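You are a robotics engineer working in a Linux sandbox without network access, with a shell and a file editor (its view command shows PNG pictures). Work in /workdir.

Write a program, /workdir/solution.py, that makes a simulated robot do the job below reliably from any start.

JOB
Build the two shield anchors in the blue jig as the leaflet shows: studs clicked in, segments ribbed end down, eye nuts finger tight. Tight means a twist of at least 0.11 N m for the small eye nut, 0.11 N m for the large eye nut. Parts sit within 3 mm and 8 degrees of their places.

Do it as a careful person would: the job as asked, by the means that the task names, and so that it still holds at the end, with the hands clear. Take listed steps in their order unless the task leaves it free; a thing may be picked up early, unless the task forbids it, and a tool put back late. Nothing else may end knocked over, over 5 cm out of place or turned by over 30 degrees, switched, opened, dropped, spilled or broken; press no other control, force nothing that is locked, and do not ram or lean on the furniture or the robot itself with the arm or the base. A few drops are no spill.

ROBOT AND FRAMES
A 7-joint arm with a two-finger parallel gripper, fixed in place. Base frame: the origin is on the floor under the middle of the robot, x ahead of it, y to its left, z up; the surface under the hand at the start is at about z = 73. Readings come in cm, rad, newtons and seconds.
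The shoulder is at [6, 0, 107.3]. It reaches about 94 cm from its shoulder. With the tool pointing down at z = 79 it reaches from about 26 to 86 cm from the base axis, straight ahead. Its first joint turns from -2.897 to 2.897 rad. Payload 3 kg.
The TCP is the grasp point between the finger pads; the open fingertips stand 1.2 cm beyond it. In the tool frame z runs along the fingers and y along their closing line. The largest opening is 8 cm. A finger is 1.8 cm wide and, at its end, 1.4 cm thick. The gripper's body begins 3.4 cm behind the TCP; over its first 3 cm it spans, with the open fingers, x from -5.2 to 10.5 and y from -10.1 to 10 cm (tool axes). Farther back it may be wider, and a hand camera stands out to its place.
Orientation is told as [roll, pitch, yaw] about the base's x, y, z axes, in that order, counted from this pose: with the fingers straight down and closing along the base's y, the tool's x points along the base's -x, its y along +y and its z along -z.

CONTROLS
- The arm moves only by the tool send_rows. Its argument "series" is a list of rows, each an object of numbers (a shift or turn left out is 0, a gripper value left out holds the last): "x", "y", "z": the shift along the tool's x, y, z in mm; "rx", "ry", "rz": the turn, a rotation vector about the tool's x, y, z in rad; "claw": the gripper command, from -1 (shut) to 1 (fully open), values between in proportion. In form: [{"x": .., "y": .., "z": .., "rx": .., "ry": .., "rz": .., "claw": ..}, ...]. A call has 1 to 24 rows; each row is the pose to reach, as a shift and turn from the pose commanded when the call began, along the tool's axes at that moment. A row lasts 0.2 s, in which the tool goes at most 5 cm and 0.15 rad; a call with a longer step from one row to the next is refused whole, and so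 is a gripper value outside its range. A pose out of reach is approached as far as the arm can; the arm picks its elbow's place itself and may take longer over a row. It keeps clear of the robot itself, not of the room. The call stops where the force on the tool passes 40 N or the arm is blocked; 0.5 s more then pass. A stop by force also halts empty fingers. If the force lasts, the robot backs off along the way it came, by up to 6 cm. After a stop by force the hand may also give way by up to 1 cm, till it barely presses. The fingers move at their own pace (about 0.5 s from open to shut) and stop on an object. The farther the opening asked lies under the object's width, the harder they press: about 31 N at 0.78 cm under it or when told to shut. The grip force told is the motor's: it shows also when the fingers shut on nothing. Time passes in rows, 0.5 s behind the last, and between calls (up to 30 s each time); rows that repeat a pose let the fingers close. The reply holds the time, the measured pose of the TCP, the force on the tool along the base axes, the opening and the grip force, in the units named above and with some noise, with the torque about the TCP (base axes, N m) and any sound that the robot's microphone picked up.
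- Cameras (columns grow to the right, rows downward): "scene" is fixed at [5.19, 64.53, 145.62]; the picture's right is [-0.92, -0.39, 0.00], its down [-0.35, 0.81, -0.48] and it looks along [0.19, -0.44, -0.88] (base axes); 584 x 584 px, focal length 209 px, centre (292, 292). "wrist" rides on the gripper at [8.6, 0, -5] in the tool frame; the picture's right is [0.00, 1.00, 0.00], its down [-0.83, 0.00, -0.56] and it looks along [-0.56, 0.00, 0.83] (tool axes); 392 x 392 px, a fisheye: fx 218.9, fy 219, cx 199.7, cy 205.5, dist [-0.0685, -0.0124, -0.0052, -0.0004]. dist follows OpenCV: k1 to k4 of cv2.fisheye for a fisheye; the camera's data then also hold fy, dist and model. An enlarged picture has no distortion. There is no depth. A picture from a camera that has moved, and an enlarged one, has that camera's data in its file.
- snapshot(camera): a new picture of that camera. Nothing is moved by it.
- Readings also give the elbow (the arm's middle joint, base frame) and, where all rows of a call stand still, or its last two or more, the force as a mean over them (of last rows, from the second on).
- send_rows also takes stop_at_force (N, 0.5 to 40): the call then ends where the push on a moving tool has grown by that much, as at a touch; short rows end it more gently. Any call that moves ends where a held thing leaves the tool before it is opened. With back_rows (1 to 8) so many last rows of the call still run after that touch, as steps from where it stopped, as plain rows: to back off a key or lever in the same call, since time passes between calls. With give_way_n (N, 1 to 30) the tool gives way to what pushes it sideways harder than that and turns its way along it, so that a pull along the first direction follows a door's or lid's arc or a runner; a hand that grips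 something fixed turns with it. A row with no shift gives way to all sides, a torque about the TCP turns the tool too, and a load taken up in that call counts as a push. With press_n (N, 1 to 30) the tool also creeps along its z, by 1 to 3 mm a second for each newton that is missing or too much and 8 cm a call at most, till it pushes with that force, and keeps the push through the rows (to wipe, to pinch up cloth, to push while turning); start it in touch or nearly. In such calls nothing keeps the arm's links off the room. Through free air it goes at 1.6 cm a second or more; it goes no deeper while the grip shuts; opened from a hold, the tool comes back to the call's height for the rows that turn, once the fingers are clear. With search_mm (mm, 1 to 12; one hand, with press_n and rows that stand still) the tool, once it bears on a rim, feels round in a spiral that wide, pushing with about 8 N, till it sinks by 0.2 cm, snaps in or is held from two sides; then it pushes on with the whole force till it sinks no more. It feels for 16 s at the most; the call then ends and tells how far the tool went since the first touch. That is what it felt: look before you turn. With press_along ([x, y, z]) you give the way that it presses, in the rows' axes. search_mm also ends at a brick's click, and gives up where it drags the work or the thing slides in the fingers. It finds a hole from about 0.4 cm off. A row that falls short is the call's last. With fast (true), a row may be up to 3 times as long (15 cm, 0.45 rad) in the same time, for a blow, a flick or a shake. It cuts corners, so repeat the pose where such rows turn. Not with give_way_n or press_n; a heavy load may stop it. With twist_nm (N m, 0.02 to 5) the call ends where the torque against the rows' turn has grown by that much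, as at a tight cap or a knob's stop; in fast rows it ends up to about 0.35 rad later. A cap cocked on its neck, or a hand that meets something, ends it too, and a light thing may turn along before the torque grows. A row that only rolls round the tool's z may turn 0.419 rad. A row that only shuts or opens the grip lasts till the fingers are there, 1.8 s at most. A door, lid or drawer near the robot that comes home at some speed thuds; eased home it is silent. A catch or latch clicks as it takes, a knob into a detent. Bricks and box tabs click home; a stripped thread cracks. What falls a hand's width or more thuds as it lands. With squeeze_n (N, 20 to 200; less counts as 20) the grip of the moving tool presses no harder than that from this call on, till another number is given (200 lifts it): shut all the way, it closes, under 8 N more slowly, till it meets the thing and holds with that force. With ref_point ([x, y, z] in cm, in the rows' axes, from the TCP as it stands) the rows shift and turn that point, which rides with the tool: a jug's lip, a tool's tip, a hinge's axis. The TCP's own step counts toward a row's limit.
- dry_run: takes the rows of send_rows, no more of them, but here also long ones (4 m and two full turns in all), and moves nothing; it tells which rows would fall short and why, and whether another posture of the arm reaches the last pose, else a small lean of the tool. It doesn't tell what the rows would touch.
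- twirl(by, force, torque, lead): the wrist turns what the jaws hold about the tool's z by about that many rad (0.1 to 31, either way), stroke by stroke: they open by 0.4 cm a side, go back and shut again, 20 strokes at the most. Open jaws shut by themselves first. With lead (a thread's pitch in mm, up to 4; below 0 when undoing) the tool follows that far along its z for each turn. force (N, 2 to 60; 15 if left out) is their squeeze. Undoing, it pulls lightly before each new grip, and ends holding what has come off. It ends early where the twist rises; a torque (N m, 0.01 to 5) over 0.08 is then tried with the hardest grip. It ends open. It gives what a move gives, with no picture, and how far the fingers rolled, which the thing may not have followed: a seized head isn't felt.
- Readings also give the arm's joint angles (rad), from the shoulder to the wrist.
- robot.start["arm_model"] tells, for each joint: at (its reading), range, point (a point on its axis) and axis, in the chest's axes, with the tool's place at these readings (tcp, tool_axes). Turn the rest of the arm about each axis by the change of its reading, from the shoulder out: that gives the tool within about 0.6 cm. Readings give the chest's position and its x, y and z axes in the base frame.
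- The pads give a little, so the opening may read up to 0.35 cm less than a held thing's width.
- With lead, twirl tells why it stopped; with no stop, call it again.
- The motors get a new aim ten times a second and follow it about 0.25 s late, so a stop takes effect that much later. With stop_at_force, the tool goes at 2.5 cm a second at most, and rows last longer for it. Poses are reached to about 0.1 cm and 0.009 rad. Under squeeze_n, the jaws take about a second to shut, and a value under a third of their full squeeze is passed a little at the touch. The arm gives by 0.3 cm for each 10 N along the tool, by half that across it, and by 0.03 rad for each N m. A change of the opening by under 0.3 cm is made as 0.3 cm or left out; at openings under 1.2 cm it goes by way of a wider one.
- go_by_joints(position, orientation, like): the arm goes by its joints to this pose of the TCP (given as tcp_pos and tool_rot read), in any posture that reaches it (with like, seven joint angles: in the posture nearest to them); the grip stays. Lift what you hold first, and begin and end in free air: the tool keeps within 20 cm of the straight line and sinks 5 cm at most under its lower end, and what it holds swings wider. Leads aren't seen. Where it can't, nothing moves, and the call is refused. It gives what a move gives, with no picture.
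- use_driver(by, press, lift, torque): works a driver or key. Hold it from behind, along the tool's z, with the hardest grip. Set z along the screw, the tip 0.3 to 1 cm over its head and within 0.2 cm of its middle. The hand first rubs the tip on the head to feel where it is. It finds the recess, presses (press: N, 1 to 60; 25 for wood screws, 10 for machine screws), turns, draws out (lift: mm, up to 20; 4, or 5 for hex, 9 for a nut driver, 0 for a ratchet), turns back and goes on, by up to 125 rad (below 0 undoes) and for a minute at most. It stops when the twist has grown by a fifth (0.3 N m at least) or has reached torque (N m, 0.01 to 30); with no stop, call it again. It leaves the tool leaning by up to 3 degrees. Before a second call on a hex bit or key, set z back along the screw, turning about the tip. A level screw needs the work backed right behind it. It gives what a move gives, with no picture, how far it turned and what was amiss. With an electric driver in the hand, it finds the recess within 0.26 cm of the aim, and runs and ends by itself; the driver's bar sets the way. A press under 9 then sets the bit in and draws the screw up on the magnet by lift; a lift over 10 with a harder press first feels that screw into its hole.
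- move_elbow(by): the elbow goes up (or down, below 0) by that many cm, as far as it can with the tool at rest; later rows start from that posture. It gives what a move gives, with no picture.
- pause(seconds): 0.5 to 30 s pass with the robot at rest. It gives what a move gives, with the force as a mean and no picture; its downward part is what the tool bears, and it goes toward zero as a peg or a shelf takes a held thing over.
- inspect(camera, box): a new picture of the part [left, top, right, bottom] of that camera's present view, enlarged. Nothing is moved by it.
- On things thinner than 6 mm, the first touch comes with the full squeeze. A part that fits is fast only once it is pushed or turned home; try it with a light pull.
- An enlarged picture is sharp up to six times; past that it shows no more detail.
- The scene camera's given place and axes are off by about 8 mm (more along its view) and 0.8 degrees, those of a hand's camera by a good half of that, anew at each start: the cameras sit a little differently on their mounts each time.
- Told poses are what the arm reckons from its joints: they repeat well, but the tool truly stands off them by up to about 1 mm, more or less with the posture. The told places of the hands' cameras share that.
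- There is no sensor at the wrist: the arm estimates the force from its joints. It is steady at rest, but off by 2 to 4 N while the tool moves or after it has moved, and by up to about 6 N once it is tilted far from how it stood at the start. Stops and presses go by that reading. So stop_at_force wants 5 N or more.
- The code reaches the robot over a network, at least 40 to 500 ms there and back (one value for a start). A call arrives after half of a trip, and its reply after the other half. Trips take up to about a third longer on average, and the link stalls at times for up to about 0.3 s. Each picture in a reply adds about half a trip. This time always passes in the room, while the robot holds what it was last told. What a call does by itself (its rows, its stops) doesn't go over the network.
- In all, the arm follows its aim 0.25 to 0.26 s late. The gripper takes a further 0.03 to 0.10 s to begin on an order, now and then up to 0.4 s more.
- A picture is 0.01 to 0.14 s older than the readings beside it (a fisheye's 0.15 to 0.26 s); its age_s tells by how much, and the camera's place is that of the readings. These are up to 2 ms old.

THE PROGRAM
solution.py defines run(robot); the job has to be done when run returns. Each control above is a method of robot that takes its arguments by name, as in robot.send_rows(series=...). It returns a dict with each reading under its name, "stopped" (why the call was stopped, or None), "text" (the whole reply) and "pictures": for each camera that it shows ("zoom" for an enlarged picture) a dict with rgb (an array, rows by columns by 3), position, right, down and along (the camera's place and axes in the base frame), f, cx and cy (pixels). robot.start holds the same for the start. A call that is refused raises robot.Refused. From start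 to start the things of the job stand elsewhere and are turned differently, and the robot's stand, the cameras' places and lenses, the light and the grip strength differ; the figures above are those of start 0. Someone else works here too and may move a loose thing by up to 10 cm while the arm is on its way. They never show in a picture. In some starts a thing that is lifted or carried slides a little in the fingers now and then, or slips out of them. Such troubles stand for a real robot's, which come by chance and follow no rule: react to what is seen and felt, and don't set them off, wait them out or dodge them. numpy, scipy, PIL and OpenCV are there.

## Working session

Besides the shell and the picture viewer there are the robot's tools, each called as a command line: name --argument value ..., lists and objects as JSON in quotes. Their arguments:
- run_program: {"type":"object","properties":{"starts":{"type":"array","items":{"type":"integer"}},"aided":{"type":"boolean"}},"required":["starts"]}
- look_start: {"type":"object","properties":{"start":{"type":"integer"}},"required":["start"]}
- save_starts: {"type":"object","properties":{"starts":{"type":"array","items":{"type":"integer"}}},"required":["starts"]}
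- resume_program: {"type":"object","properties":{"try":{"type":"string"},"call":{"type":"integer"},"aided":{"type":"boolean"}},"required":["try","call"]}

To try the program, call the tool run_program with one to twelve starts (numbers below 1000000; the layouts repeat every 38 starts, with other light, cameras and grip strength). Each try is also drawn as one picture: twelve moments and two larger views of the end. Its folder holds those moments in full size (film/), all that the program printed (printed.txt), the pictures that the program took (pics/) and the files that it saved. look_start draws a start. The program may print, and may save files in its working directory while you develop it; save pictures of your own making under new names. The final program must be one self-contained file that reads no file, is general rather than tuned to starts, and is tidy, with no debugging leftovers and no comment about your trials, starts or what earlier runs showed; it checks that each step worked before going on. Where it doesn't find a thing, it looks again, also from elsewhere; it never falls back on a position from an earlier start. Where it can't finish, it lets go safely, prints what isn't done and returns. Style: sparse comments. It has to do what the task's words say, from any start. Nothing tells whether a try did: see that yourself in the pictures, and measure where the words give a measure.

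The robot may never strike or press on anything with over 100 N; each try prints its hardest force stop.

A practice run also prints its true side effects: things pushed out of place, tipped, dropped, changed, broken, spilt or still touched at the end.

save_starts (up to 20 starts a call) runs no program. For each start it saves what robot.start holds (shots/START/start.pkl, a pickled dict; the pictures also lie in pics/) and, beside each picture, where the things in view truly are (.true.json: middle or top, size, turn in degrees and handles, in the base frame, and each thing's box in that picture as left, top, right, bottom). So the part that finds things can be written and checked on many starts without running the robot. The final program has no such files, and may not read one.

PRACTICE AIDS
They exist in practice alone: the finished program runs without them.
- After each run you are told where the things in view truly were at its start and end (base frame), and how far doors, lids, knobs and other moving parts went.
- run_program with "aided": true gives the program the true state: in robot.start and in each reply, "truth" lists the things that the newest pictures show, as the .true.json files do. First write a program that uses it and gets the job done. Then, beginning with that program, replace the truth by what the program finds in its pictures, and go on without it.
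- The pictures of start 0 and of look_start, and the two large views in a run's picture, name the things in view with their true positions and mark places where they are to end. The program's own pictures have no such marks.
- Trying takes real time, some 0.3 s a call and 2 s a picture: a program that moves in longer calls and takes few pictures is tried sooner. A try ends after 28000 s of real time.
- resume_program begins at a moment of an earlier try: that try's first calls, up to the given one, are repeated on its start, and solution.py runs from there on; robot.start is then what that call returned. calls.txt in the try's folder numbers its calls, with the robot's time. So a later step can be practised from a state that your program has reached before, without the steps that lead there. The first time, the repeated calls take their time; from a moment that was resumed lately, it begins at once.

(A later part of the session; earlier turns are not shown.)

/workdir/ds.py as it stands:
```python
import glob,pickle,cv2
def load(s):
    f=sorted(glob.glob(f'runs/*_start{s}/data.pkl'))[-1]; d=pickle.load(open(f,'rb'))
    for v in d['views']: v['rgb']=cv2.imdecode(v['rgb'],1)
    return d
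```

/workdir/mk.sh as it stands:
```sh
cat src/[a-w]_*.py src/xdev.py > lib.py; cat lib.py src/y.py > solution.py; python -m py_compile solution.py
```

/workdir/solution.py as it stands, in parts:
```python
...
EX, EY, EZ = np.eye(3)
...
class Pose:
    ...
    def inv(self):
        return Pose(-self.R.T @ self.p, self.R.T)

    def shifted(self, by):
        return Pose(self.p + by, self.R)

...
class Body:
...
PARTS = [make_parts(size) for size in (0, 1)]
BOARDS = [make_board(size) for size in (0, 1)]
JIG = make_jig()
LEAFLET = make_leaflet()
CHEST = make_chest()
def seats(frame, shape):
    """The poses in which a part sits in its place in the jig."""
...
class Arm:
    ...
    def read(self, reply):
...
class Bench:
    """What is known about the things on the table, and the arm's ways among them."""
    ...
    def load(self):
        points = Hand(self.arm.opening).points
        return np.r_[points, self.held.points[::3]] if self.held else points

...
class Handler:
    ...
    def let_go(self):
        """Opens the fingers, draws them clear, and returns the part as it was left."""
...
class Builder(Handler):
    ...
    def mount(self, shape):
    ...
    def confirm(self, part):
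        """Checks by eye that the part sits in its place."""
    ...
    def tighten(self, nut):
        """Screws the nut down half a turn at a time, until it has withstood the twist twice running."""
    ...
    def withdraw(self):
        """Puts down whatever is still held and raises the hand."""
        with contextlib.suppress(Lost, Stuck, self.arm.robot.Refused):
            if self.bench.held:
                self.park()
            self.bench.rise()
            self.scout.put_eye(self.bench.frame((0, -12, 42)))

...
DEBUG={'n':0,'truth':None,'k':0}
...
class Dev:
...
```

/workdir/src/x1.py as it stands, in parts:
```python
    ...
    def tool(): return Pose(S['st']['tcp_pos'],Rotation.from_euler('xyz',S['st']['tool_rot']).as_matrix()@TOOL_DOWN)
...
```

```bash
cd /workdir && cat src/j_job.py src/y.py; cat ed.py
```

```text
# ---------------------------------------------------------------- handling parts

class Handler:
    """Picks loose parts up, carries them and lets them go."""

    def __init__(self, bench):
        self.bench, self.arm = bench, bench.arm

    def review(self, part, pictures):
        """Looks at a loose part once more and notes its pose."""
        bench = self.bench
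        pictures.append(self.arm.look(part.middle, part.shape.reach + 0.7))
        others, spread = bench.around(part.middle, part), rest_spread(part)
        bench.loose.remove(part)
        seen = search([part], pictures[-1:], grid((0.6, 0.6, 0), 0.12), spread, others)
        if seen.score < STILL_THERE:
            raise Lost(f"the {part.shape.name} has moved", part.middle)
        both = fit(seen, pictures, spread, others)
        bench.loose.append(levelled(both if both.score > seen.score - 0.12 else seen))
        return bench.loose[-1]

    def pick(self, plan):
        """False if the part proves to lie otherwise than the plan took it to."""
        arm, bench, part = self.arm, self.bench, plan.part
        grasp, goal, pictures = part.pose.inv() @ plan.station.pose, plan.station.pose, []
        bench.travel(plan.station.hover, plan.station.q)
        arm.grip(8)
        for stage in range(3):
            if stage == 1:
                arm.move(goal.shifted(max(4, part.points[:, 2].max() + 2.2 - goal.p[2]) * EZ), 10)
            elif stage == 2:
                arm.grip(plan.opening)
                if arm.move(goal.shifted(2 * EZ), stop_at_force=10):
                    arm.trim()
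                    arm.move(goal.shifted(-0.25 * plan.low * EZ), stop_at_force=7)
            part = self.review(part, pictures)
            goal = part.pose @ grasp
            goal.p[2] = max(goal.p[2], plan.floor)
            if not near(goal, plan.station.pose, 0.6, 0.2):
                return False
        if arm.tool.p[2] > goal.p[2] + 0.4:
            return False
        if not near(goal, arm.tool, 0.2, 0.07) and not plan.low:
            arm.trim()
            arm.move(goal, stop_at_force=7)
        arm.grip(0, squeeze_n=plan.squeeze)
        if abs(arm.opening - plan.width + 0.05) > 0.4:
            arm.grip(plan.opening)
            bench.loose.remove(part)
            raise Lost(f"the grip on the {part.shape.name} failed", part.middle)
        bench.loose.remove(part)
        bench.held = centred(Body(part.shape, arm.tool.inv() @ part.pose))
        arm.move(arm.aim.shifted(3 * EZ), 4)
        bench.rise()
        self.check_held()
        return True

    def check_held(self):
        """Measures how the held part sits in the fingers."""
        arm, bench = self.arm, self.bench
        bench.check_hold()
        shape = bench.held.shape
        picture = arm.look(arm.tool(bench.held.middle), shape.reach + 0.6)
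        tool = picture.fingers.pose
        guess = Body(shape, tool @ bench.held.pose)
        others = bench.around(guess.middle)
        steady = fit(guess, [picture], (0.05, 0.05, 0.03, 0.012, 0.015, 0.02), others, 0.2, tool.R)
        swung = [guess.turned(a * DEG * tool.R[:, 1], tool(0.5 * EZ)) for a in range(-32, 33, 4)]
        slid = search(swung, [picture], grid((1.2, 0, 1.2), 0.12) @ tool.R.T, (0.3, 0.05, 0.3, 0.02, 0.1, 0.03),
                      others, tool.R)
        seen = slid if slid.score > steady.score + 0.05 else steady
        if seen.score > STILL_THERE:
            bench.held = Body(shape, tool.inv() @ seen.pose, seen.score)

    def carry(self, targets):
        """Carries the held part to above one of the target poses, and returns that one."""
        bench = self.bench
        for _ in range(3):
            station = bench.planner.put(bench.held, targets)
            if station:
                bench.travel(station.hover, station.q)
                self.check_held()
                if near(self.tool_for(targets[station.index]), station.pose, 1.0, 0.15):
                    return targets[station.index]
        raise Lost(f"the {bench.held.shape.name} has turned in the fingers", self.arm.tool.p)

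    def tool_for(self, target, height=0.0):
        return target.shifted(height * EZ) @ self.bench.held.pose.inv()

    def height_over(self, target):
        self.bench.check_hold()
        return self.arm.tool(self.bench.held.pose.p)[2] - target.p[2]

    def bring(self, target, height):
        """Brings the held part down through free air to exactly that height over the target."""
        self.arm.move(self.tool_for(target, height + 1.4), 8)
        self.check_held()
        self.arm.trim()
        self.arm.move(self.tool_for(target, height), 4)

    def lower(self, target, height=-0.3, force=8):
        """Lowers the held part until it bears on something, and tells its height over the target."""
        self.bench.check_hold()
        self.arm.trim()
        self.arm.move(self.tool_for(target, height), stop_at_force=force)
        return self.height_over(target)

    def press(self, target, force, **options):
        arm = self.arm
        arm.rows([arm.aim] * 5, press_n=force, press_along=(-arm.aim.R[2]).tolist(), **options)
        return self.height_over(target)

    def let_go(self):
        """Opens the fingers, draws them clear, and returns the part as it was left."""
        arm, bench = self.arm, self.bench
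        part, bench.held = Body(bench.held.shape, arm.tool @ bench.held.pose), None
        arm.grip(arm.opening + (0.7 if part.shape.kind == "segment" else 1.6))
        arm.move(arm.aim @ BACK_OFF, 6)
        bench.rise()
        return part

    def parkings(self, shape):
        spots = list(self.bench.planner.free_spots(3))
        return [[pose.shifted(spot) for spot in spots for pose in poses] for poses in lay_downs(shape)]

    def park(self):
        """Puts the held part down at a free place."""
        for targets in self.parkings(self.bench.held.shape):
            if self.bench.planner.put(self.bench.held, targets):
                return self.set_down(targets)
        raise Stuck(f"there is no place for the {self.bench.held.shape.name}")

    def set_down(self, targets):
        target = self.carry(targets)
        self.bring(target, 0.8)
        self.lower(target, force=6)
        part = self.let_go()
        self.bench.loose.append(Body(part.shape, target))


# ---------------------------------------------------------------- building the anchors

class Builder(Handler):
    TRIES = 12
    TWIST = 0.3
    WRIST_END = 1.2

    def __init__(self, bench):
        super().__init__(bench)
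        self.scout = Scout(bench)
        self.tight = []

    def build(self):
        self.scout.find_jig()
        self.scout.complete()
        for kind in PARTS[0]:
            self.make_room()
            for parts in PARTS:
                for _ in range(3 if kind == "segment" else 1):
                    self.mount(parts[kind])
                if kind == "eye nut":
                    self.tighten(self.bench.built[-1])

    def top_of(self, size, kind):
        shape = PARTS[size][kind]
        return seats(self.bench.frame, shape)[0].p[2] + shape.height

    def free_seats(self, shape):
        taken = [body.middle for body in self.bench.built if body.shape is shape]
        return [seat for seat in seats(self.bench.frame, shape)
                if all(norm(seat(shape.middle) - middle) > 1 for middle in taken)]

    def targets(self, shape):
        """The poses at which the hand leaves a part."""
        free = self.free_seats(shape)
        z = {"band": self.top_of(shape.size, "segment") - 1.6,
             "eye nut": self.top_of(shape.size, "stud") - 0.7}.get(shape.kind, free[0].p[2])
        return [Pose((*seat.p[:2], z), seat.R) for seat in free]

    def make_room(self):
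        """Moves aside the parts that the anchors would come to hem in."""
        bench = self.bench
        anchors = [Body(parts[kind], seats(bench.frame, parts[kind])[0]) for parts in PARTS for kind in ("stud", "washer")]
        for _ in range(self.TRIES):
            hemmed = [part for part in bench.loose if part.shape.kind != "stud" and norm(part.middle - bench.frame.p) < 22
                      and not Planner(bench.kin, bench.frame, [*bench.fixed, *anchors, part]).plan(part, self.targets(part.shape))]
            try:
                if not self.shift(hemmed):
                    return
            except Lost as loss:
                self.recover(loss)

    def shift(self, parts):
        """Tries to move one of the parts to a free place; false if none of them can be gripped."""
        for part in parts:
            for targets in self.parkings(part.shape):
                plan = self.bench.planner.plan(part, targets, False)
                if plan:
                    if self.pick(plan):
                        self.set_down(targets)
                    return True
        return False

    def mount(self, shape):
        bench = self.bench
        for _ in range(self.TRIES):
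            if not any(part.shape is shape for part in bench.loose):
                self.scout.complete()
            parts = [part for part in bench.loose if part.shape is shape]
            if not parts:
                raise Stuck(f"a {shape.name} wasn't found")
            plans = [bench.planner.plan(part, self.targets(shape)) for part in parts]
            plan = min(filter(None, plans), key=lambda plan: (plan.part.pose.z[2] > 0.7, plan.cost), default=None)
            try:
                if not plan and not self.shift(parts):
                    raise Stuck(f"the {shape.name} can't be gripped where it lies")
                if plan and self.pick(plan):
                    target = self.carry(self.targets(shape))
                    self.insert(shape, target)
                    if self.confirm(self.let_go()):
                        return
                    raise Lost(f"the {shape.name} isn't in its place", target.p)
            except Lost as loss:
                self.recover(loss)
        raise Stuck(f"the {shape.name} couldn't be fitted")

    def recover(self, loss):
        arm, bench = self.arm, self.bench
        message, place = loss.args
        print(message)
        if bench.held and arm.opening > EMPTY:
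            try:
                return self.park()
            except Lost as error:
                if arm.opening > EMPTY:
                    raise Stuck(message) from error
                place = arm.tool.p
        bench.held = None
        bench.rise()
        arm.grip(8)
        self.scout.search_near(place)

    def insert(self, shape, target):
        arm = self.arm
        cup, tip = self.bench.frame.p[2] + CUP_TOP - target.p[2], self.top_of(shape.size, "stud") - target.p[2]
        if shape.kind == "stud":
            self.bring(target, cup + 0.3)
            arm.sounds.clear()
            if self.lower(target) > 0.7:
                self.press(target, 10, search_mm=4)
            for _ in range(2):
                if not arm.heard("snap"):
                    self.press(target, 30)
            done = arm.heard("snap")
        elif shape.kind == "segment":
            self.bring(target.shifted(0.7 * target.R[:, 0]), cup + 1.2)
            arm.move(self.tool_for(target, cup + 0.4), 3)
            done = self.lower(target) < cup - 0.3 or self.press(target, 8, search_mm=3) < cup - 0.3
        elif shape.kind == "band":
            self.bring(target, tip + 0.2)
            self.lower(target, 1.9)
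            done = self.press(target, 10, search_mm=5) < 0.6
        else:
            self.bring(target, tip + 0.3)
            done = self.lower(target) < 0.4 or self.press(target, 8, search_mm=4) < 0.4
        if not done:
            raise Lost(f"the {shape.name} didn't go on", target.p)

    def observe(self, part):
        """A picture of a part in the jig, from its outer side if it is a segment."""
        arm = self.arm
        view = -part.pose.R[:, 0] if part.shape.kind == "segment" else heading(self.bench.kin.bearing(part.middle))
        yaw = np.arctan2(view[1], view[0])
        self.bench.go([arm.viewpoint(part.middle, 22, tool_axes(yaw + turn * DEG, lean * DEG))
                       for lean in (8, -5) for turn in (0, -25, 25, -50, 50)])
        arm.grip(8)
        return arm.look(part.middle, part.shape.reach + 2)

    def confirm(self, part):
        """Checks by eye that the part sits in its place."""
        bench, shape = self.bench, part.shape
        seat = min(self.free_seats(shape), key=lambda seat: norm(rotvec(seat.R @ part.pose.R.T)))
        home = Body(shape, seat.shifted(0.9 * EZ * (shape.kind == "eye nut")))
        turns = np.arange(0, 180, 8) if shape.kind == "eye nut" else [0]
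        seen = search([home.turned(a * DEG * EZ) for a in turns], [self.observe(home)], grid((0.2, 0.2, 1.5), 0.1),
                      (0.06, 0.06, 0.3, 0.04, 0.04, 0.1), bench.around(home.middle))
        placed = seen.score > STILL_THERE and norm(seen.middle - home.middle) < 0.55
        if placed:
            bench.built.append(seen)
        return placed

    def roll(self, angle, feed=0.0, step=0.4, **options):
        count = int(abs(angle) / step) + 1
        parts = np.arange(1, count + 1) / count
        return self.arm.rows([self.arm.aim @ Pose(part * feed * EZ, rot(part * angle * EZ)) for part in parts], **options)

    def see_nut(self, nut):
        picture = self.arm.look(nut.middle, nut.shape.reach + 0.5)
        guesses = [nut.turned(a * DEG * EZ) for a in range(0, 180, 6)]
        seen = search(guesses, [picture], grid((0.1, 0.1, 0.8), 0.1), (0.04, 0.04, 0.3, 0.01, 0.01, 0.2))
        if seen.score < STILL_THERE:
            raise Stuck(f"the {nut.shape.name} isn't on its stud")
        yaw = np.arctan2(seen.pose.R[1, 0], seen.pose.R[0, 0])
        return Body(nut.shape, Pose((*nut.pose.p[:2], seen.pose.p[2]), rot(yaw * EZ)), seen.score)

    def tighten(self, nut):
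        """Screws the nut down half a turn at a time, until it has withstood the twist twice running."""
        arm, bench, shape = self.arm, self.bench, nut.shape
        seat = seats(bench.frame, shape)[0]
        nut = Body(shape, Pose((*seat.p[:2], nut.pose.p[2]), seat.R))
        grasp = Pose(6.1 * shape.unit * EZ, TOOL_DOWN)
        start = Pose(nut.pose(grasp.p), tool_axes(bench.kin.bearing(seat.p)))
        bench.go([start.shifted(5 * EZ)])
        arm.move(start.shifted(1.2 * EZ), 6, opening=8)
        arm.trim()
        arm.move(start, 4)
        stops = 0
        for _ in range(24):
            nut = self.see_nut(nut)
            lag = rotvec(arm.tool.R.T @ (nut.pose @ grasp).R)[2]
            stroke = (self.WRIST_END - arm.q[6] - lag - 1) % np.pi + 1
            self.roll(self.WRIST_END - stroke - arm.q[6])
            arm.grip(0, squeeze_n=20)
            gripped, before = abs(arm.opening - 1.6 * shape.unit) < 0.4, arm.q[6]
            if stops:
                self.roll(1.0, step=0.1, twist_nm=self.TWIST)
            elif gripped:
                self.roll(stroke, shape.pitch * stroke / (2 * np.pi), twist_nm=self.TWIST)
            stopped = "torque" in (arm.reply["stopped"] or "")
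            stops = stops + 1 if stopped and (not stops or arm.q[6] - before < 0.6) else 0
            arm.grip(8)
            if stops == 2:
                break
        seated = self.see_nut(nut).pose.p[2] < seat.p[2] + 0.3
        arm.move(arm.aim.shifted(8 * EZ))
        if stops < 2 or not seated:
            raise Stuck(f"the {shape.name} couldn't be screwed home")
        self.tight.append(shape)

    def withdraw(self):
        """Puts down whatever is still held and raises the hand."""
        with contextlib.suppress(Lost, Stuck, self.arm.robot.Refused):
            if self.bench.held:
                self.park()
            self.bench.rise()
            self.scout.put_eye(self.bench.frame((0, -12, 42)))

    def undone(self):
        names = [shape.name for shape in self.bench.missing().elements()] + [part.shape.name for part in self.bench.loose]
        return [f"{name} not fitted" for name in names] + [f"{parts['eye nut'].name} not tight" for parts in PARTS
                                                           if parts["eye nut"] not in self.tight]


def run(robot):
    builder = Builder(Bench(Arm(robot)))
    try:
        builder.build()
    except (Stuck, robot.Refused) as error:
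        print(f"Stopped: {error}.")
    builder.withdraw()
    print("Not done: " + "; ".join(builder.undone()) if builder.undone() else "Both anchors are built and tight.")
def pack(bs): return [(b.shape.kind,getattr(b.shape,'size',BOARDS.index(b.shape) if b.shape in BOARDS else None),b.pose.p,b.pose.R,b.score) for b in bs]
def hook(cls,name):
    def deco(f):
        old=getattr(cls,name); setattr(cls,name,lambda *a,**k:f(old,*a,**k))
    return deco
def vs(b):
    T=[t for t in truth_bodies(DEBUG['truth'] or []) if t.shape is b.shape]
    if not T: return ''
    t=min(T,key=lambda t:norm(t.middle-b.middle)); return f"err{(b.middle-t.middle).round(2)} tilt {angle_between(b.pose.z,EZ)/DEG:.0f}/{angle_between(t.pose.z,EZ)/DEG:.0f}"
@hook(Arm,'look')
def _(old,self,c,r):
    p=old(self,c,r); DEBUG.setdefault('looks',[]).append(dict(n=DEBUG['n'],c=c,r=r,w=self.opening)); p.n=DEBUG['n']; DEBUG['pic']=p; return p
_lr=looks_right
def looks_right(body,pictures,others,w):
    ok=_lr(body,pictures,others,w); c=[c for c in (p.colour(body,others) for p in pictures) if c]; s=''
    if DEBUG['T']:
        tr=min(DEBUG['T'],key=lambda t:norm(t.middle-body.middle)); d=norm(tr.middle-body.middle); s=('TRUE' if tr.shape is body.shape and d<.4 else 'false '+tr.shape.name)+' %.2f'%d
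    with open('cands.txt','a') as f: print([p.n for p in pictures],body.shape.name,'%.2f vote %.2f'%(body.score,getattr(body,'vote',0)),(np.mean(c,0)-[0,w]).round(2) if c else '',ok,s,body.middle.round(1),file=f)
    return ok
_settle=settle
def settle(g,*a):
    b=_settle(g,*a); b.vote=g.score; DEBUG['settles']=DEBUG.get('settles',0)+1; return b
_search=search
def search(*a,**k):
    DEBUG['found']=_search(*a,**k); return DEBUG['found']
@hook(Scout,'collect')
def _(old,self,*a):
    b=self.bench; m=b.missing(); old(self,*a); a=self.arm
    log('collect: missing',[k.name for k in b.missing()],'cpu',round(time.process_time()),'settles',DEBUG.get('settles'),'wrong',[(x.shape.name,round(float(x.score),2)) for x in b.loose if DEBUG['T'] and len(m)>11 and not any(t.shape is x.shape and norm(t.middle-x.middle)<.5 for t in DEBUG['T'])],[(x.shape.name,round(float(x.score),2),x.middle.round(1).tolist(),round(angle_between(x.pose.z,EZ)/DEG)) for x in b.loose if m[x.shape]] if len(m)<4 else '')
    pickle.dump(dict(truth=a.robot.start.get('truth'),fixed=pack(b.fixed),loose=pack(b.loose),built=pack(b.built),mount=(a.mount.p,a.mount.R),tm=(a.told_mount.p,a.told_mount.R),looks=DEBUG['looks']),open(f"survey_{DEBUG['n']:04d}.pkl",'wb'))
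@hook(Handler,'review')
def _(old,self,part,pictures):
    try: b=old(self,part,pictures); log('  review %.2f %.2f'%(DEBUG['found'].score,b.score),(b.middle-part.middle).round(2),vs(b)); dump('rev',pictures[-1],[b]); return b
    except Lost: log('  review LOST %.2f'%DEBUG['found'].score,vs(part)); dump('lost',pictures[-1],[DEBUG['found']]); raise
@hook(Handler,'pick')
def _(old,self,plan):
    log('pick',plan.part.shape.name,self.bench.frame.local(plan.part.middle).round(1),'cost %.1f open %.1f low %d lean %.0f'%(plan.cost,plan.opening,plan.low,angle_between(plan.station.pose.z,-EZ)/DEG)); r=old(self,plan)
    if not r: log('  REPLAN')
    return r
@hook(Handler,'check_held')
def _(old,self):
    h=self.bench.held; old(self); g=self.bench.held; b=Body(g.shape,DEBUG['pic'].fingers.pose@g.pose,g.score)
    log('  held w%.2f %.2f (wide %.2f)'%(self.arm.opening,g.score*(g is not h),DEBUG['found'].score),(g.middle-h.middle).round(2),(rotvec(g.pose.R@h.pose.R.T)/DEG).round(),vs(b)); dump('held',DEBUG['pic'],[b])
for nm in('lower','press'):
    @hook(Handler,nm)
    def _(old,self,*a,**k):
        h=old(self,*a,**k); log('  '+old.__name__,'%.2f'%h,self.arm.force.round(),(self.arm.reply['stopped'] or '')[:50],self.arm.sounds[-1:]); return h
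@hook(Builder,'confirm')
def _(old,self,part):
    r=old(self,part); b=DEBUG['found']; log('  confirm',r,'%.2f'%b.score,self.bench.frame.local(b.pose.p).round(2),vs(b)); dump('conf',DEBUG['pic'],[b],self.bench.around(b.middle)); return r
@hook(Builder,'see_nut')
def _(old,self,nut):
    try: return old(self,nut)
    finally: b=DEBUG['found']; log('  nut %.2f'%b.score,self.bench.frame.local(b.pose.p).round(2),vs(b)); dump('nut',DEBUG['pic'],[b])
@hook(Builder,'roll')
def _(old,self,*a,**k):
    q=self.arm.q[6]; r=old(self,*a,**k)
    if 'twist_nm' in k: log('  roll %.2f of %.2f'%(self.arm.q[6]-q,a[0]),'w',self.arm.opening,'M',self.arm.reply['moment'][2],self.arm.force.round(),(self.arm.reply['stopped'] or '')[:50])
    return r
@hook(Builder,'recover')
def _(old,self,loss): log('RECOVER',loss.args[0]); return old(self,loss)
@hook(Handler,'set_down')
def _(old,self,t): log('  SETDOWN'); return old(self,t)
_run=run
def run(robot):
    import resource
    t0=time.time(); robot=Dev(robot); DEBUG['T']=truth_bodies(robot.start.get('truth') or []); _run(robot)
    print('real',round(time.time()-t0),'cpu',round(time.process_time()),'MB',resource.getrusage(0).ru_maxrss//1024)
def sub(p,*pairs):
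    p='/workdir/src/'+p; s=open(p).read()
    for a,b in zip(pairs[::2],pairs[1::2]):
        assert a in s,(p,a); s=s.replace(a,b)
    open(p,'w').write(s)
def block(p,start,end,new):
    p='/workdir/src/'+p; s=open(p).read(); a=s.index(start); b=s.index(end,a+len(start)) if end else len(s)
    open(p,'w').write(s[:a]+new+s[b:])
```

```bash
cd /workdir && cat src/xdev.py off.py t6.py; cat mont.py; ls runs | tail -20; ps aux | head -20; du -sh runs; df -h . | tail -1
```

```text
# ---- development harness
import pickle,time,os,sys
np.set_printoptions(precision=3,suppress=True,linewidth=200)
DEBUG={'n':0,'truth':None,'k':0}
def log(*a):
    with open('log.txt','a') as f: print(f"[{DEBUG['n']}]",*a,file=f)
class Dev:
    def __init__(s,robot):
        s.r=robot; s.start=robot.start; s.Refused=robot.Refused; DEBUG['truth']=robot.start.get('truth')
    def __getattr__(s,name):
        def f(**a):
            DEBUG['n']+=1
            r=getattr(s.r,name)(**a)
            if r.get('truth'): DEBUG['truth']=r['truth']
            if name not in('inspect','snapshot'):
                with open('texts.txt','a') as o:
                    b={k:v for k,v in a.items() if k!='series'}
                    if 'series' in a: b['rows']=len(a['series']); b['last']={k:round(v,3) for k,v in a['series'][-1].items()}
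                    print('#',DEBUG['n'],name,b,'\n'+r['text'],file=o)
            return r
        return f
def draw(p,bodies,edges=False,others=(),z=1,text=''):
    im=cv2.resize(p.rgb[...,::-1].copy(),None,fx=z,fy=z,interpolation=cv2.INTER_CUBIC)
    if edges: im[p.gaps.min(0)==0]=(255,0,0)
    for b in bodies:
        P,T=p.outline(b,[o for o in others if o is not b])
        for u in np.round((p.pixels(P[p.shows(P)])+.5)*z-.5).astype(int): im[u[1],u[0]]=(0,255,0)
    im=im[::-1,::-1].copy(); cv2.putText(im,text,(3,14),0,.45,(0,255,255),1); return im
def dump(tag,p,bodies,others=()):
    os.makedirs('d',exist_ok=True); DEBUG['k']+=1
    cv2.imwrite(f"d/{DEBUG['n']:04d}_{DEBUG['k']:03d}_{tag}.png",draw(p,bodies,others=others,text=f"{DEBUG['n']} {tag} "+' '.join('%.2f'%b.score for b in bodies[:3])))
KINDS={'shield segment':'segment','spring band':'band','shield ferrule':'ferrule','shield washer':'washer','cone stud':'stud','eye nut':'eye nut'}
def truth_bodies(T):
    out=[]
    for t in T:
        sz,_,k=t['name'].partition(' ')
        if k not in KINDS: continue
        s=PARTS[SIZES.index(sz)][KINDS[k]]
        R=rot(t['yaw']*DEG*EZ)@rot(t['tilt']*DEG*EX)
        if s.kind=='segment': R=R@rot(np.pi/2*EZ)
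        out.append(Body(s,Pose(np.array(t['centre'])-R@s.middle,R)))
    return out
def brief(r):
    skip=('t:','tcp_pos','tool_rot','wrist_force','moment','gripper_width','grip_force','joint','elbow','chest')
    return f"p{np.array(r['tcp_pos'])} F{np.round(r['wrist_force'],1)} M{np.round(r['moment'],2)} w{r['gripper_width']} g{r['grip_force']} | "+' / '.join(l for l in r['text'].split('\n') if l and not l.startswith(skip))
from lib import *
import json,glob
from mont import mont
def pic(run,n,mount):
    f=glob.glob(f'runs/{run}/pics/{n:03d}_zoom.json')[0]; d=json.load(open(f)); d['rgb']=cv2.imread(f[:-4]+'png')[...,::-1].copy(); return Picture(d,mount)
def show(ims,cols=4,size=None): cv2.imwrite('tmp/a.png',mont(ims,cols,size))
from ds import load
def old(s):
    d=load(s); m,J,M=[Pose(*x) for x in pickle.load(open('tmp/cal2.pkl','rb'))[s]]; P={}
    for v in d['views']:
        p=Picture(v,m); p.fingers=Body(Hand(v['w']),p.told@M.inv()); P.setdefault(v['tag'],[]).append(p)
    return P,J,truth_bodies(d['truth'])
def plane(p,F,xr,yr,ppc,tick=5):
    X,Y=np.meshgrid(np.arange(xr[0],xr[1],1/ppc),np.arange(yr[1],yr[0],-1/ppc)); im=p.sample(p.rgb[...,::-1].copy(),p.pixels(F(np.dstack([X,Y,0*X]))))
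    for x in np.arange(np.ceil(xr[0]/tick)*tick,xr[1],tick): c=int((x-xr[0])*ppc); im[::6,c]=(0,255,0); cv2.putText(im,'%g'%x,(c,10),0,.35,(0,255,255))
    for y in np.arange(np.floor(yr[1]/tick)*tick,yr[0],-tick): c=int((yr[1]-y)*ppc); im[c,::6]=(0,255,0); cv2.putText(im,'%g'%y,(0,c),0,.35,(0,255,255))
    return im
def unpack(L):
    S=lambda k,z:{'jig':JIG,'leaflet':LEAFLET,'chest':CHEST}.get(k) or (BOARDS[z] if k=='board' else PARTS[z][k])
    return [Body(S(k,z),Pose(p,R),s) for k,z,p,R,s in L]
class Run:
    def __init__(s,name,k=0):
        s.name=name; d=s.d=pickle.load(open(sorted(glob.glob(f'runs/{name}/survey*.pkl'))[k],'rb'))
        s.fixed=unpack(d['fixed']); s.loose=unpack(d['loose']); s.built=unpack(d.get('built',[])); s.J=s.fixed[0].pose; s.T=truth_bodies(d['truth'] or []); s.mount=Pose(*d['mount']); s.tm=Pose(*d['tm']); s.looks={l['n']:l for l in d['looks']}
        s.start=pickle.load(open(f"shots/{int(name.split('start')[1])%38}/start.pkl",'rb')); s.kin=Kinematics(s.start)
    def pic(s,n):
        p=pic(s.name,sorted(int(os.path.basename(f).split('_')[0]) for f in glob.glob(f'runs/{s.name}/pics/*zoom.json'))[list(s.looks).index(n)],s.mount); p.fingers=Body(Hand(s.looks[n]['w'] if n in s.looks else 8),p.told@s.tm.inv()); p.n=n; return p
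    def tiles(s):
        ns=[n for n,l in s.looks.items() if l['r']==15]; return [s.pic(n) for n in ns if n<ns[0]+40]
from off import *
from survey import things
JJ=pickle.load(open('tmp/JJ.pkl','rb'))
def world(s):
    J=Pose(*JJ[s]); T=truth_bodies(things(s)); kin=Kinematics(pickle.load(open(f'shots/{s}/start.pkl','rb')))
    fixed=[Body(JIG,J),Body(LEAFLET,J@Pose((0,21,.7),rot(60*DEG*EX))),Body(CHEST,J@Pose((-46.5,1,22)))]
    for z in (0,1):
        g={k:[t for t in T if t.shape is PARTS[z][k]] for k in('stud','washer')}
        if g['stud'] and g['washer']:
            a,b=g['stud'][0].pose.p,g['washer'][0].pose.p; yaw=np.arctan2(*(a-b)[1::-1])-np.arctan2(8,.5); R=rot(yaw*EZ)
            fixed.append(Body(BOARDS[z],Pose([*(b-R@[7,0,0])[:2],73],R)))
    return J,T,kin,fixed
if __name__=='__main__':
  for s in map(int,sys.argv[1:]):
    J,T,kin,fixed=world(s); t=time.time(); out=[]; built=[]; T0=list(T)
    for kind in PARTS[0]:
        for z in (0,1):
            S=PARTS[z][kind]; free=seats(J,S)
            for b in sorted([b for b in T if b.shape is S],key=lambda b:norm(b.middle-J.p)):
                P=Planner(kin,J,fixed+T+built); p=P.plan(b,free); tag=f"{'sL'[z]}{kind[:3]}"
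                if p is None:
                    q=P.plan(b,[Pose([*x[:2],73+.05+(b.pose.p[2]-b.points[:,2].min())],t.R@b.pose.R) for x in P.free_spots(2) for t in spins(8)],False)
                    out.append(f"{tag}:{'RE%.1f'%q.cost if q else 'NONE'}@{J.local(b.middle).round()[:2]}r{kin.radius(b.middle):.0f}")
                elif p.cost>3: out.append(f"{tag}:{p.cost:.1f}")
                k=P.put(Body(S,p.station.pose.inv()@b.pose),free) if p else None
                T.remove(b); built.append(Body(S,free.pop(k.index if k else 0)))
    print(s,round(time.time()-t),' '.join(out),flush=True)
import sys,cv2,numpy as np
def mont(ims,cols,size=None):
    ims=[cv2.imread(i) if isinstance(i,str) else i for i in ims]
    if size: ims=[cv2.resize(i,(size,int(size*i.shape[0]/i.shape[1])),interpolation=cv2.INTER_AREA if size<i.shape[1] else cv2.INTER_CUBIC) for i in ims]
    h=max(i.shape[0] for i in ims);w=max(i.shape[1] for i in ims)
    rows=(len(ims)+cols-1)//cols
    o=np.zeros((rows*h,cols*w,3),np.uint8)
    for k,i in enumerate(ims): o[k//cols*h:k//cols*h+i.shape[0],k%cols*w:k%cols*w+i.shape[1]]=i
    return o
if __name__=='__main__':
    cv2.imwrite(sys.argv[1],mont(sys.argv[4:],int(sys.argv[2]),int(sys.argv[3])))
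010_start1
011_start1
012_start1
013_start1
014_start1
015_start1
016_start1
017_start1
018_start1
019_start1
020_start1
021_start0
021_start7
022_start4
022_start7
023_start16
023_start18
023_start4
023_start7
024_start16
USER       PID %CPU %MEM    VSZ   RSS TTY      STAT START   TIME COMMAND
root         1  0.3  0.3  65400 13172 ?        S<Ll 08:05   0:29 /process_api --firecracker-init --addr 0.0.0.0:2024 --max-ws-buffer-size 32768 --block-local-connections --log-vsock-port 5002 --control-vsock-port 5001 --listen-vsock-port 2024 --tcp-readiness-only --auth-required
root         2  0.0  0.0      0     0 ?        S    08:05   0:00 [kthreadd]
root         3  0.0  0.0      0     0 ?        S    08:05   0:00 [pool_workqueue_release]
root         4  0.0  0.0      0     0 ?        I<   08:05   0:00 [kworker/R-rcu_gp]
root         5  0.0  0.0      0     0 ?        I<   08:05   0:00 [kworker/R-sync_wq]
root         6  0.0  0.0      0     0 ?        I<   08:05   0:00 [kworker/R-kvfree_rcu_reclaim]
root         7  0.0  0.0      0     0 ?        I<   08:05   0:00 [kworker/R-slub_flushwq]
root         8  0.0  0.0      0     0 ?        I<   08:05   0:00 [kworker/R-netns]
root        10  0.0  0.0      0     0 ?        I<   08:05   0:00 [kworker/0:0H-kblockd]
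root        13  0.0  0.0      0     0 ?        I<   08:05   0:00 [kworker/R-mm_percpu_wq]
root        14  0.0  0.0      0     0 ?        S    08:05   0:00 [ksoftirqd/0]
root        15  0.0  0.0      0     0 ?        I    08:05   0:01 [rcu_preempt]
root        16  0.0  0.0      0     0 ?        S    08:05   0:00 [rcu_exp_par_gp_kthread_worker/0]
root        17  0.0  0.0      0     0 ?        S    08:05   0:00 [rcu_exp_gp_kthread_worker]
root        18  0.0  0.0      0     0 ?        S    08:05   0:00 [migration/0]
root        19  0.0  0.0      0     0 ?        I<   08:05   0:00 [kworker/R-vmap_drain]
root        20  0.0  0.0      0     0 ?        I<   08:05   0:00 [kworker/R-vmap_drain_helpers]
root        21  0.0  0.0      0     0 ?        S    08:05   0:00 [cpuhp/0]
root        22  0.0  0.0      0     0 ?        S    08:05   0:00 [cpuhp/1]
870M	runs
/dev/vda        252G  2.4G   79G   3% /
```

```bash
cd /workdir && tail -30 solution.py; cat runs/024_start16/printed.txt | head -30; ls runs/023_start16; grep -n "eye nut" runs/023_start16/log.txt | head; sed -n '/pick small eye nut/,+14p' runs/023_start16/log.txt | head -40; pgrep -af "mon.txt|while" 
```

```text
    if edges: im[p.gaps.min(0)==0]=(255,0,0)
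    for b in bodies:
        P,T=p.outline(b,[o for o in others if o is not b])
        for u in np.round((p.pixels(P[p.shows(P)])+.5)*z-.5).astype(int): im[u[1],u[0]]=(0,255,0)
    im=im[::-1,::-1].copy(); cv2.putText(im,text,(3,14),0,.45,(0,255,255),1); return im
def dump(tag,p,bodies,others=()):
    os.makedirs('d',exist_ok=True); DEBUG['k']+=1
    cv2.imwrite(f"d/{DEBUG['n']:04d}_{DEBUG['k']:03d}_{tag}.png",draw(p,bodies,others=others,text=f"{DEBUG['n']} {tag} "+' '.join('%.2f'%b.score for b in bodies[:3])))
KINDS={'shield segment':'segment','spring band':'band','shield ferrule':'ferrule','shield washer':'washer','cone stud':'stud','eye nut':'eye nut'}
def truth_bodies(T):
    out=[]
    for t in T:
        sz,_,k=t['name'].partition(' ')
        if k not in KINDS: continue
        s=PARTS[SIZES.index(sz)][KINDS[k]]
        R=rot(t['yaw']*DEG*EZ)@rot(t['tilt']*DEG*EX)
        if s.kind=='segment': R=R@rot(np.pi/2*EZ)
        out.append(Body(s,Pose(np.array(t['centre'])-R@s.middle,R)))
    return out
def brief(r):
    skip=('t:','tcp_pos','tool_rot','wrist_force','moment','gripper_width','grip_force','joint','elbow','chest')
    return f"p{np.array(r['tcp_pos'])} F{np.round(r['wrist_force'],1)} M{np.round(r['moment'],2)} w{r['gripper_width']} g{r['grip_force']} | "+' / '.join(l for l in r['text'].split('\n') if l and not l.startswith(skip))
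def run(robot):
    a=Arm.__new__(Arm); a.robot=robot; a.sounds=[]; a.read(robot.start); a.aim=a.tool
    def tr(tag):
        T=robot.snapshot(camera='wrist')['truth']; print(tag,brief(a.reply)[:150],[(t['name'],t['centre'],t['tilt'],t['foot_top_z']) for t in T if t['name'] in('small eye nut','small cone stud')])
    tr('now'); print(a.tool.R.round(2))
    p=Picture(robot.snapshot(camera='scene')['pictures']['scene']); u=p.pixels(a.tool.p); robot.inspect(camera='scene',box=[u[0]-45,u[1]-45,u[0]+45,u[1]+45])
    robot.inspect(camera='wrist',box=[110,10,290,190])
    a.grip(5); tr('open'); a.read(robot.pause(seconds=2)); tr('later')
now p[45.13 45.51 85.04] F[2.6 1.5 3.6] M[ 0.19  0.17 -0.41] w3.46 g26.1 | stopped in row 1: the force on the tool changed by as much as was asked; the co [('small cone stud', [45.3, 45.3, 79.8], 0, [74.4, 85.2]), ('small eye nut', [45.3, 45.3, 88.4], 1, [85.3, 91.4])]
[[ 0.11 -0.89  0.44]
 [-0.2  -0.46 -0.87]
 [ 0.97  0.01 -0.23]]
open p[45.12 45.51 85.03] F[2.9 1.5 2.4] M[ 0.17  0.15 -0.42] w4.97 g0.0 | mean force: [3.0, 1.52, 2.73] [('small cone stud', [45.3, 45.3, 79.8], 0, [74.4, 85.2]), ('small eye nut', [45.3, 45.3, 87.6], 0, [84.6, 90.6])]
later p[45.12 45.51 85.03] F[3.  1.4 2.3] M[ 0.16  0.15 -0.42] w4.97 g0.0 | mean force: [3.05, 1.48, 2.43] [('small cone stud', [45.3, 45.3, 79.8], 0, [74.4, 85.2]), ('small eye nut', [45.3, 45.3, 87.6], 0, [84.6, 90.6])]
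calls.txt
cands.txt
d
film
film.png
log.txt
pics
printed.txt
solution.py
survey_0148.pkl
texts.txt
2:[148] pick small eye nut [-6.3 -7.9  1.2] cost 1.3 open 5.5 low 0 lean 1
160:[589] pick small eye nut [-13.  -17.    1.2] cost 2.1 open 5.5 low 0 lean 31
169:[612] RECOVER the small eye nut didn't go on
174:[624] pick small eye nut [ -9.  -16.    1.2] cost 1.7 open 5.5 low 0 lean 31
183:[646] RECOVER the small eye nut didn't go on
188:[658] pick small eye nut [ -9.  -16.    1.2] cost 1.7 open 5.5 low 0 lean 31
197:[680] RECOVER the small eye nut didn't go on
202:[692] pick small eye nut [ -9.  -16.    1.2] cost 1.7 open 5.5 low 0 lean 31
211:[714] RECOVER the small eye nut didn't go on
216:[726] pick small eye nut [ -9.  -16.    1.2] cost 1.7 open 5.5 low 0 lean 31
[148] pick small eye nut [-6.3 -7.9  1.2] cost 1.3 open 5.5 low 0 lean 1
[152]   review 0.71 0.72 [-0.06 -0.02 -0.06] err[-0.09 -0.12 -0.07] tilt 105/106
[154]   review 0.76 0.75 [ 0.05 -0.08  0.03] err[-0.04 -0.2  -0.04] tilt 105/106
[158]   review 0.74 0.74 [-0.    0.11  0.02] err[-0.04 -0.08 -0.01] tilt 105/106
[162]   held w3.46 0.68 (wide 0.68) [ 0.48 -0.01 -0.01] [-1. -1. -0.] err[ 0.01 -0.07 -0.01] tilt 106/106
[162]   SETDOWN
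[164]   held w3.46 0.64 (wide 0.64) [-0.01 -0.    0.01] [-0.  0.  0.] err[ 0.    0.03 -0.02] tilt 106/106
[166]   held w3.46 0.62 (wide 0.62) [-0.02 -0.    0.01] [-0.  0. -0.] err[0.03 0.03 0.05] tilt 106/106
[168]   lower -0.04 [ 0.  0. -0.] stopped in row 1: the force on the tool changed by []
[171] pick small ferrule [-13.2   1.3   1.1] cost 1.6 open 5.2 low 0 lean 15
[174]   review 0.65 0.65 [-0.05  0.02 -0.09] err[ 0.05 -0.09 -0.05] tilt 17/17
[176]   review 0.65 0.68 [ 0.02 -0.01  0.02] err[ 0.07 -0.11 -0.03] tilt 17/17
[180]   review 0.55 0.66 [0.04 0.03 0.02] err[ 0.1  -0.08 -0.  ] tilt 17/17
[184]   held w3.16 0.73 (wide 0.74) [ 0.02 -0.02 -0.02] [-0.  0.  0.] err[ 0.07 -0.08 -0.01] tilt 18/17
[184]   SETDOWN
[589] pick small eye nut [-13.  -17.    1.2] cost 2.1 open 5.5 low 0 lean 31
[592]   review 0.75 0.75 [-0.03  0.03 -0.08] err[ 0.03  0.01 -0.05] tilt 105/106
[594]   review 0.63 0.70 [ 0.02 -0.04  0.03] err[ 0.05 -0.03 -0.02] tilt 106/106
[598]   review 0.69 0.70 [ 0.02 -0.    0.05] err[ 0.07 -0.03  0.03] tilt 106/106
[602]   held w3.46 0.71 (wide 0.71) [ 0.31  0.   -0.08] [ 2. -1. -1.] err[ 0.02  0.1  -0.04] tilt 107/107
[607]   held w3.46 0.71 (wide 0.72) [0.01 0.   0.  ] [ 1. -1.  1.] err[ 0.04 -0.04 -0.1 ] tilt 1/0
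[609]   held w3.46 0.72 (wide 0.71) [-0. -0.  0.] [ 0. -0. -0.] err[ 0.07 -0.09 -0.12] tilt 0/1
[611]   lower 0.92 [3. 2. 4.] stopped in row 1: the force on the tool changed by ['heard: snap']
[612]   press 0.85 [ 9. -3. 10.]  ['heard: snap']
[612] RECOVER the small eye nut didn't go on
[612]   SETDOWN
[617]   held w3.46 0.73 (wide 0.73) [ 0.02 -0.01 -0.01] [0. 0. 0.] err[-0.09 -0.02 -0.01] tilt 106/106
[619]   held w3.46 0.74 (wide 0.75) [-0.01  0.    0.  ] [-0. -0. -0.] err[-0.05 -0.05  0.01] tilt 106/106
[621]   lower -0.01 [ 1.  0. -0.] stopped in row 1: the force on the tool changed by ['heard: snap']
[624] pick small eye nut [ -9.  -16.    1.2] cost 1.7 open 5.5 low 0 lean 31
[658] pick small eye nut [ -9.  -16.    1.2] cost 1.7 open 5.5 low 0 lean 31
[661]   review 0.81 0.81 [-0.07  0.   -0.09] err[-0.07 -0.04 -0.06] tilt 105/106
[663]   review 0.68 0.75 [0.01 0.02 0.05] err[-0.06 -0.02 -0.01] tilt 106/106
[667]   review 0.75 0.76 [ 0.02 -0.01  0.05] err[-0.05 -0.04  0.04] tilt 105/106
[671]   held w3.46 0.60 (wide 0.60) [ 0.57 -0.02 -0.09] [ 1. -4. -1.] err[-0.13 -0.1  -0.09] tilt 110/109
[675]   held w3.46 0.67 (wide 0.71) [ 0.01 -0.03 -0.01] [ 2. -0. -1.] err[ 0.06 -0.08 -0.09] tilt 0/1
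[677]   held w3.46 0.72 (wide 0.73) [-0.02  0.01 -0.  ] [ 1.  0. -0.] err[ 0.01 -0.09 -0.14] tilt 0/1
[679]   lower 0.89 [2. 0. 3.] stopped in row 1: the force on the tool changed by ['heard: snap']
[680]   press 0.77 [ 3. -1.  1.] stopped in row 5: it sank and bears again, or is h ['heard: snap']
[680] RECOVER the small eye nut didn't go on
```

```bash
cd /workdir && kill 3788; cat > src/zres.py <<'EOF'
def restore(robot,name,k=-1):
    import glob
    d=pickle.load(open(sorted(glob.glob(f'/workdir/runs/{name}/survey*.pkl'))[k],'rb'))
    now=robot.start; robot=Dev(robot); robot.start=pickle.load(open(f"/workdir/shots/{int(name.split('start')[1])}/start.pkl",'rb'))
    a=Arm(robot); a.read(now); a.aim=a.tool; a.mount=Pose(*d['mount']); a.told_mount=Pose(*d['tm']); a.looks=100
    S=lambda k,z:{'jig':JIG,'leaflet':LEAFLET,'chest':CHEST}.get(k) or (BOARDS[z] if k=='board' else PARTS[z][k])
    un=lambda L:[Body(S(k,z),Pose(p,R),s) for k,z,p,R,s in L]
    b=Bench(a); b.fixed=un(d['fixed']); b.loose=un(d['loose']); b.built=un(d['built']); b.frame=b.fixed[0].pose
    B=Builder(b); B.scout.boards=b.fixed[1:3]; B.scout.warmth=d.get('warmth',0); DEBUG['T']=[]
    return B,b,a
EOF
./mk.sh; cat src/zres.py >> solution.py; cat >> solution.py <<'EOF'
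def run(robot):
    B,b,a=restore(robot,'023_start16')
    b.loose=[x for x in b.loose if x.shape is PARTS[1]['eye nut']]
    b.built=[Body(s,p) for ps in PARTS for k,s in ps.items() if k!='eye nut' for p in seats(b.frame,s)[:3 if k=='segment' else 1]]
    S=PARTS[0]['eye nut']; b.held=Body(S,a.tool.inv()@seats(b.frame,S)[0].shifted(1.3*EZ))
    print(B.confirm(B.let_go()))
    B.tighten(b.built[-1])
    B.mount(PARTS[1]['eye nut'])
    B.tighten(b.built[-1])
    B.withdraw()
EOF
```

```text
(no output)
```

resume_program --try "023_start16" --call 611 --aided true

```text
start 16: the program crashed; ended at 1111 s after 345 calls; force stops 0; side effects: none; picture: runs/025_start16/film.png
truly, at the start (base frame, cm): small shield segment middle [30.2, 72.9, 77.6], turned -46.0 degrees; small shield segment middle [33.7, 69.3, 77.6], turned -46.0 degrees; small shield segment middle [37.2, 65.7, 77.6], turned -46.0 degrees; small spring band middle [11.9, 51.9, 73.5], turned 161.0 degrees; small shield ferrule middle [41.4, 51.0, 74.0], turned -76.0 degrees; small shield washer middle [35.3, 56.1, 74.8], turned -46.0 degrees; large shield segment middle [63.2, 41.1, 77.3], turned 43.0 degrees; large shield segment middle [79.7, 34.6, 77.3], turned -53.0 degrees; large shield segment middle [72.4, 4.9, 77.3], turned 128.0 degrees; large spring band middle [60.5, 13.2, 74.4], turned 28.0 degrees; large shield ferrule middle [47.9, 32.1, 73.6], turned 156.0 degrees; large shield washer middle [71.8, 13.1, 74.8], turned -45.0 degrees; small cone stud middle [41.4, 61.4, 79.3], turned -46.0 degrees; small eye nut middle [39.9, 39.6, 74.2], turned 95.0 degrees; large cone stud middle [77.8, 18.4, 80.1], turned -45.0 degrees; large eye nut middle [81.6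, 25.2, 74.5], turned 120.0 degrees
truly, at the end (base frame, cm): small shield segment middle [45.5, 44.3, 79.7], turned -165.0 degrees; small shield segment middle [44.3, 45.5, 79.7], turned 76.0 degrees; small spring band middle [45.2, 45.2, 80.2], turned 114.0 degrees; small shield ferrule middle [45.3, 45.2, 83.0], turned -167.0 degrees; small shield washer middle [45.3, 45.3, 83.7], turned -60.0 degrees; large shield segment middle [53.2, 36.4, 80.3], turned 74.0 degrees; large shield segment middle [54.8, 34.9, 80.3], turned -166.0 degrees; large spring band middle [54.4, 36.1, 80.2], turned 42.0 degrees; large shield ferrule middle [54.5, 36.1, 84.2], turned 171.0 degrees; large shield washer middle [54.5, 36.1, 85.0], turned -30.0 degrees; small cone stud middle [45.3, 45.3, 79.8], turned -59.0 degrees; small eye nut middle [45.3, 45.3, 86.9], turned -168.0 degrees; large cone stud middle [54.4, 36.1, 80.6], turned -29.0 degrees; large eye nut middle [32.1, 35.8, 74.5], turned -178.0 degrees; small shield parts board middle [30.4, 61.1, 74.3], turned -46.0 degrees; large shield parts board middle [66.8, 18.0, 74.3], turned -45.0 degrees
True
the large eye nut has turned in the fingers
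the large eye nut has turned in the fingers
the large eye nut has turned in the fingers
the large eye nut has turned in the fingers
the large eye nut has turned in the fingers
the large eye nut has turned in the fingers
the large eye nut has turned in the fingers
the large eye nut has turned in the fingers
the large eye nut has turned in the fingers
the large eye nut has turned in the fingers
the large eye nut has turned in the fingers
Traceback (most recent call last):
  File "solution.py", line 1965, in run
    B.mount(PARTS[1]['eye nut'])
    ~~~~~~~^^^^^^^^^^^^^^^^^^^^^
  File "solution.py", line 1697, in mount
    raise Stuck(f"the {shape.name} couldn't be fitted")
<run_path>.Stuck: the large eye nut couldn't be fitted
```

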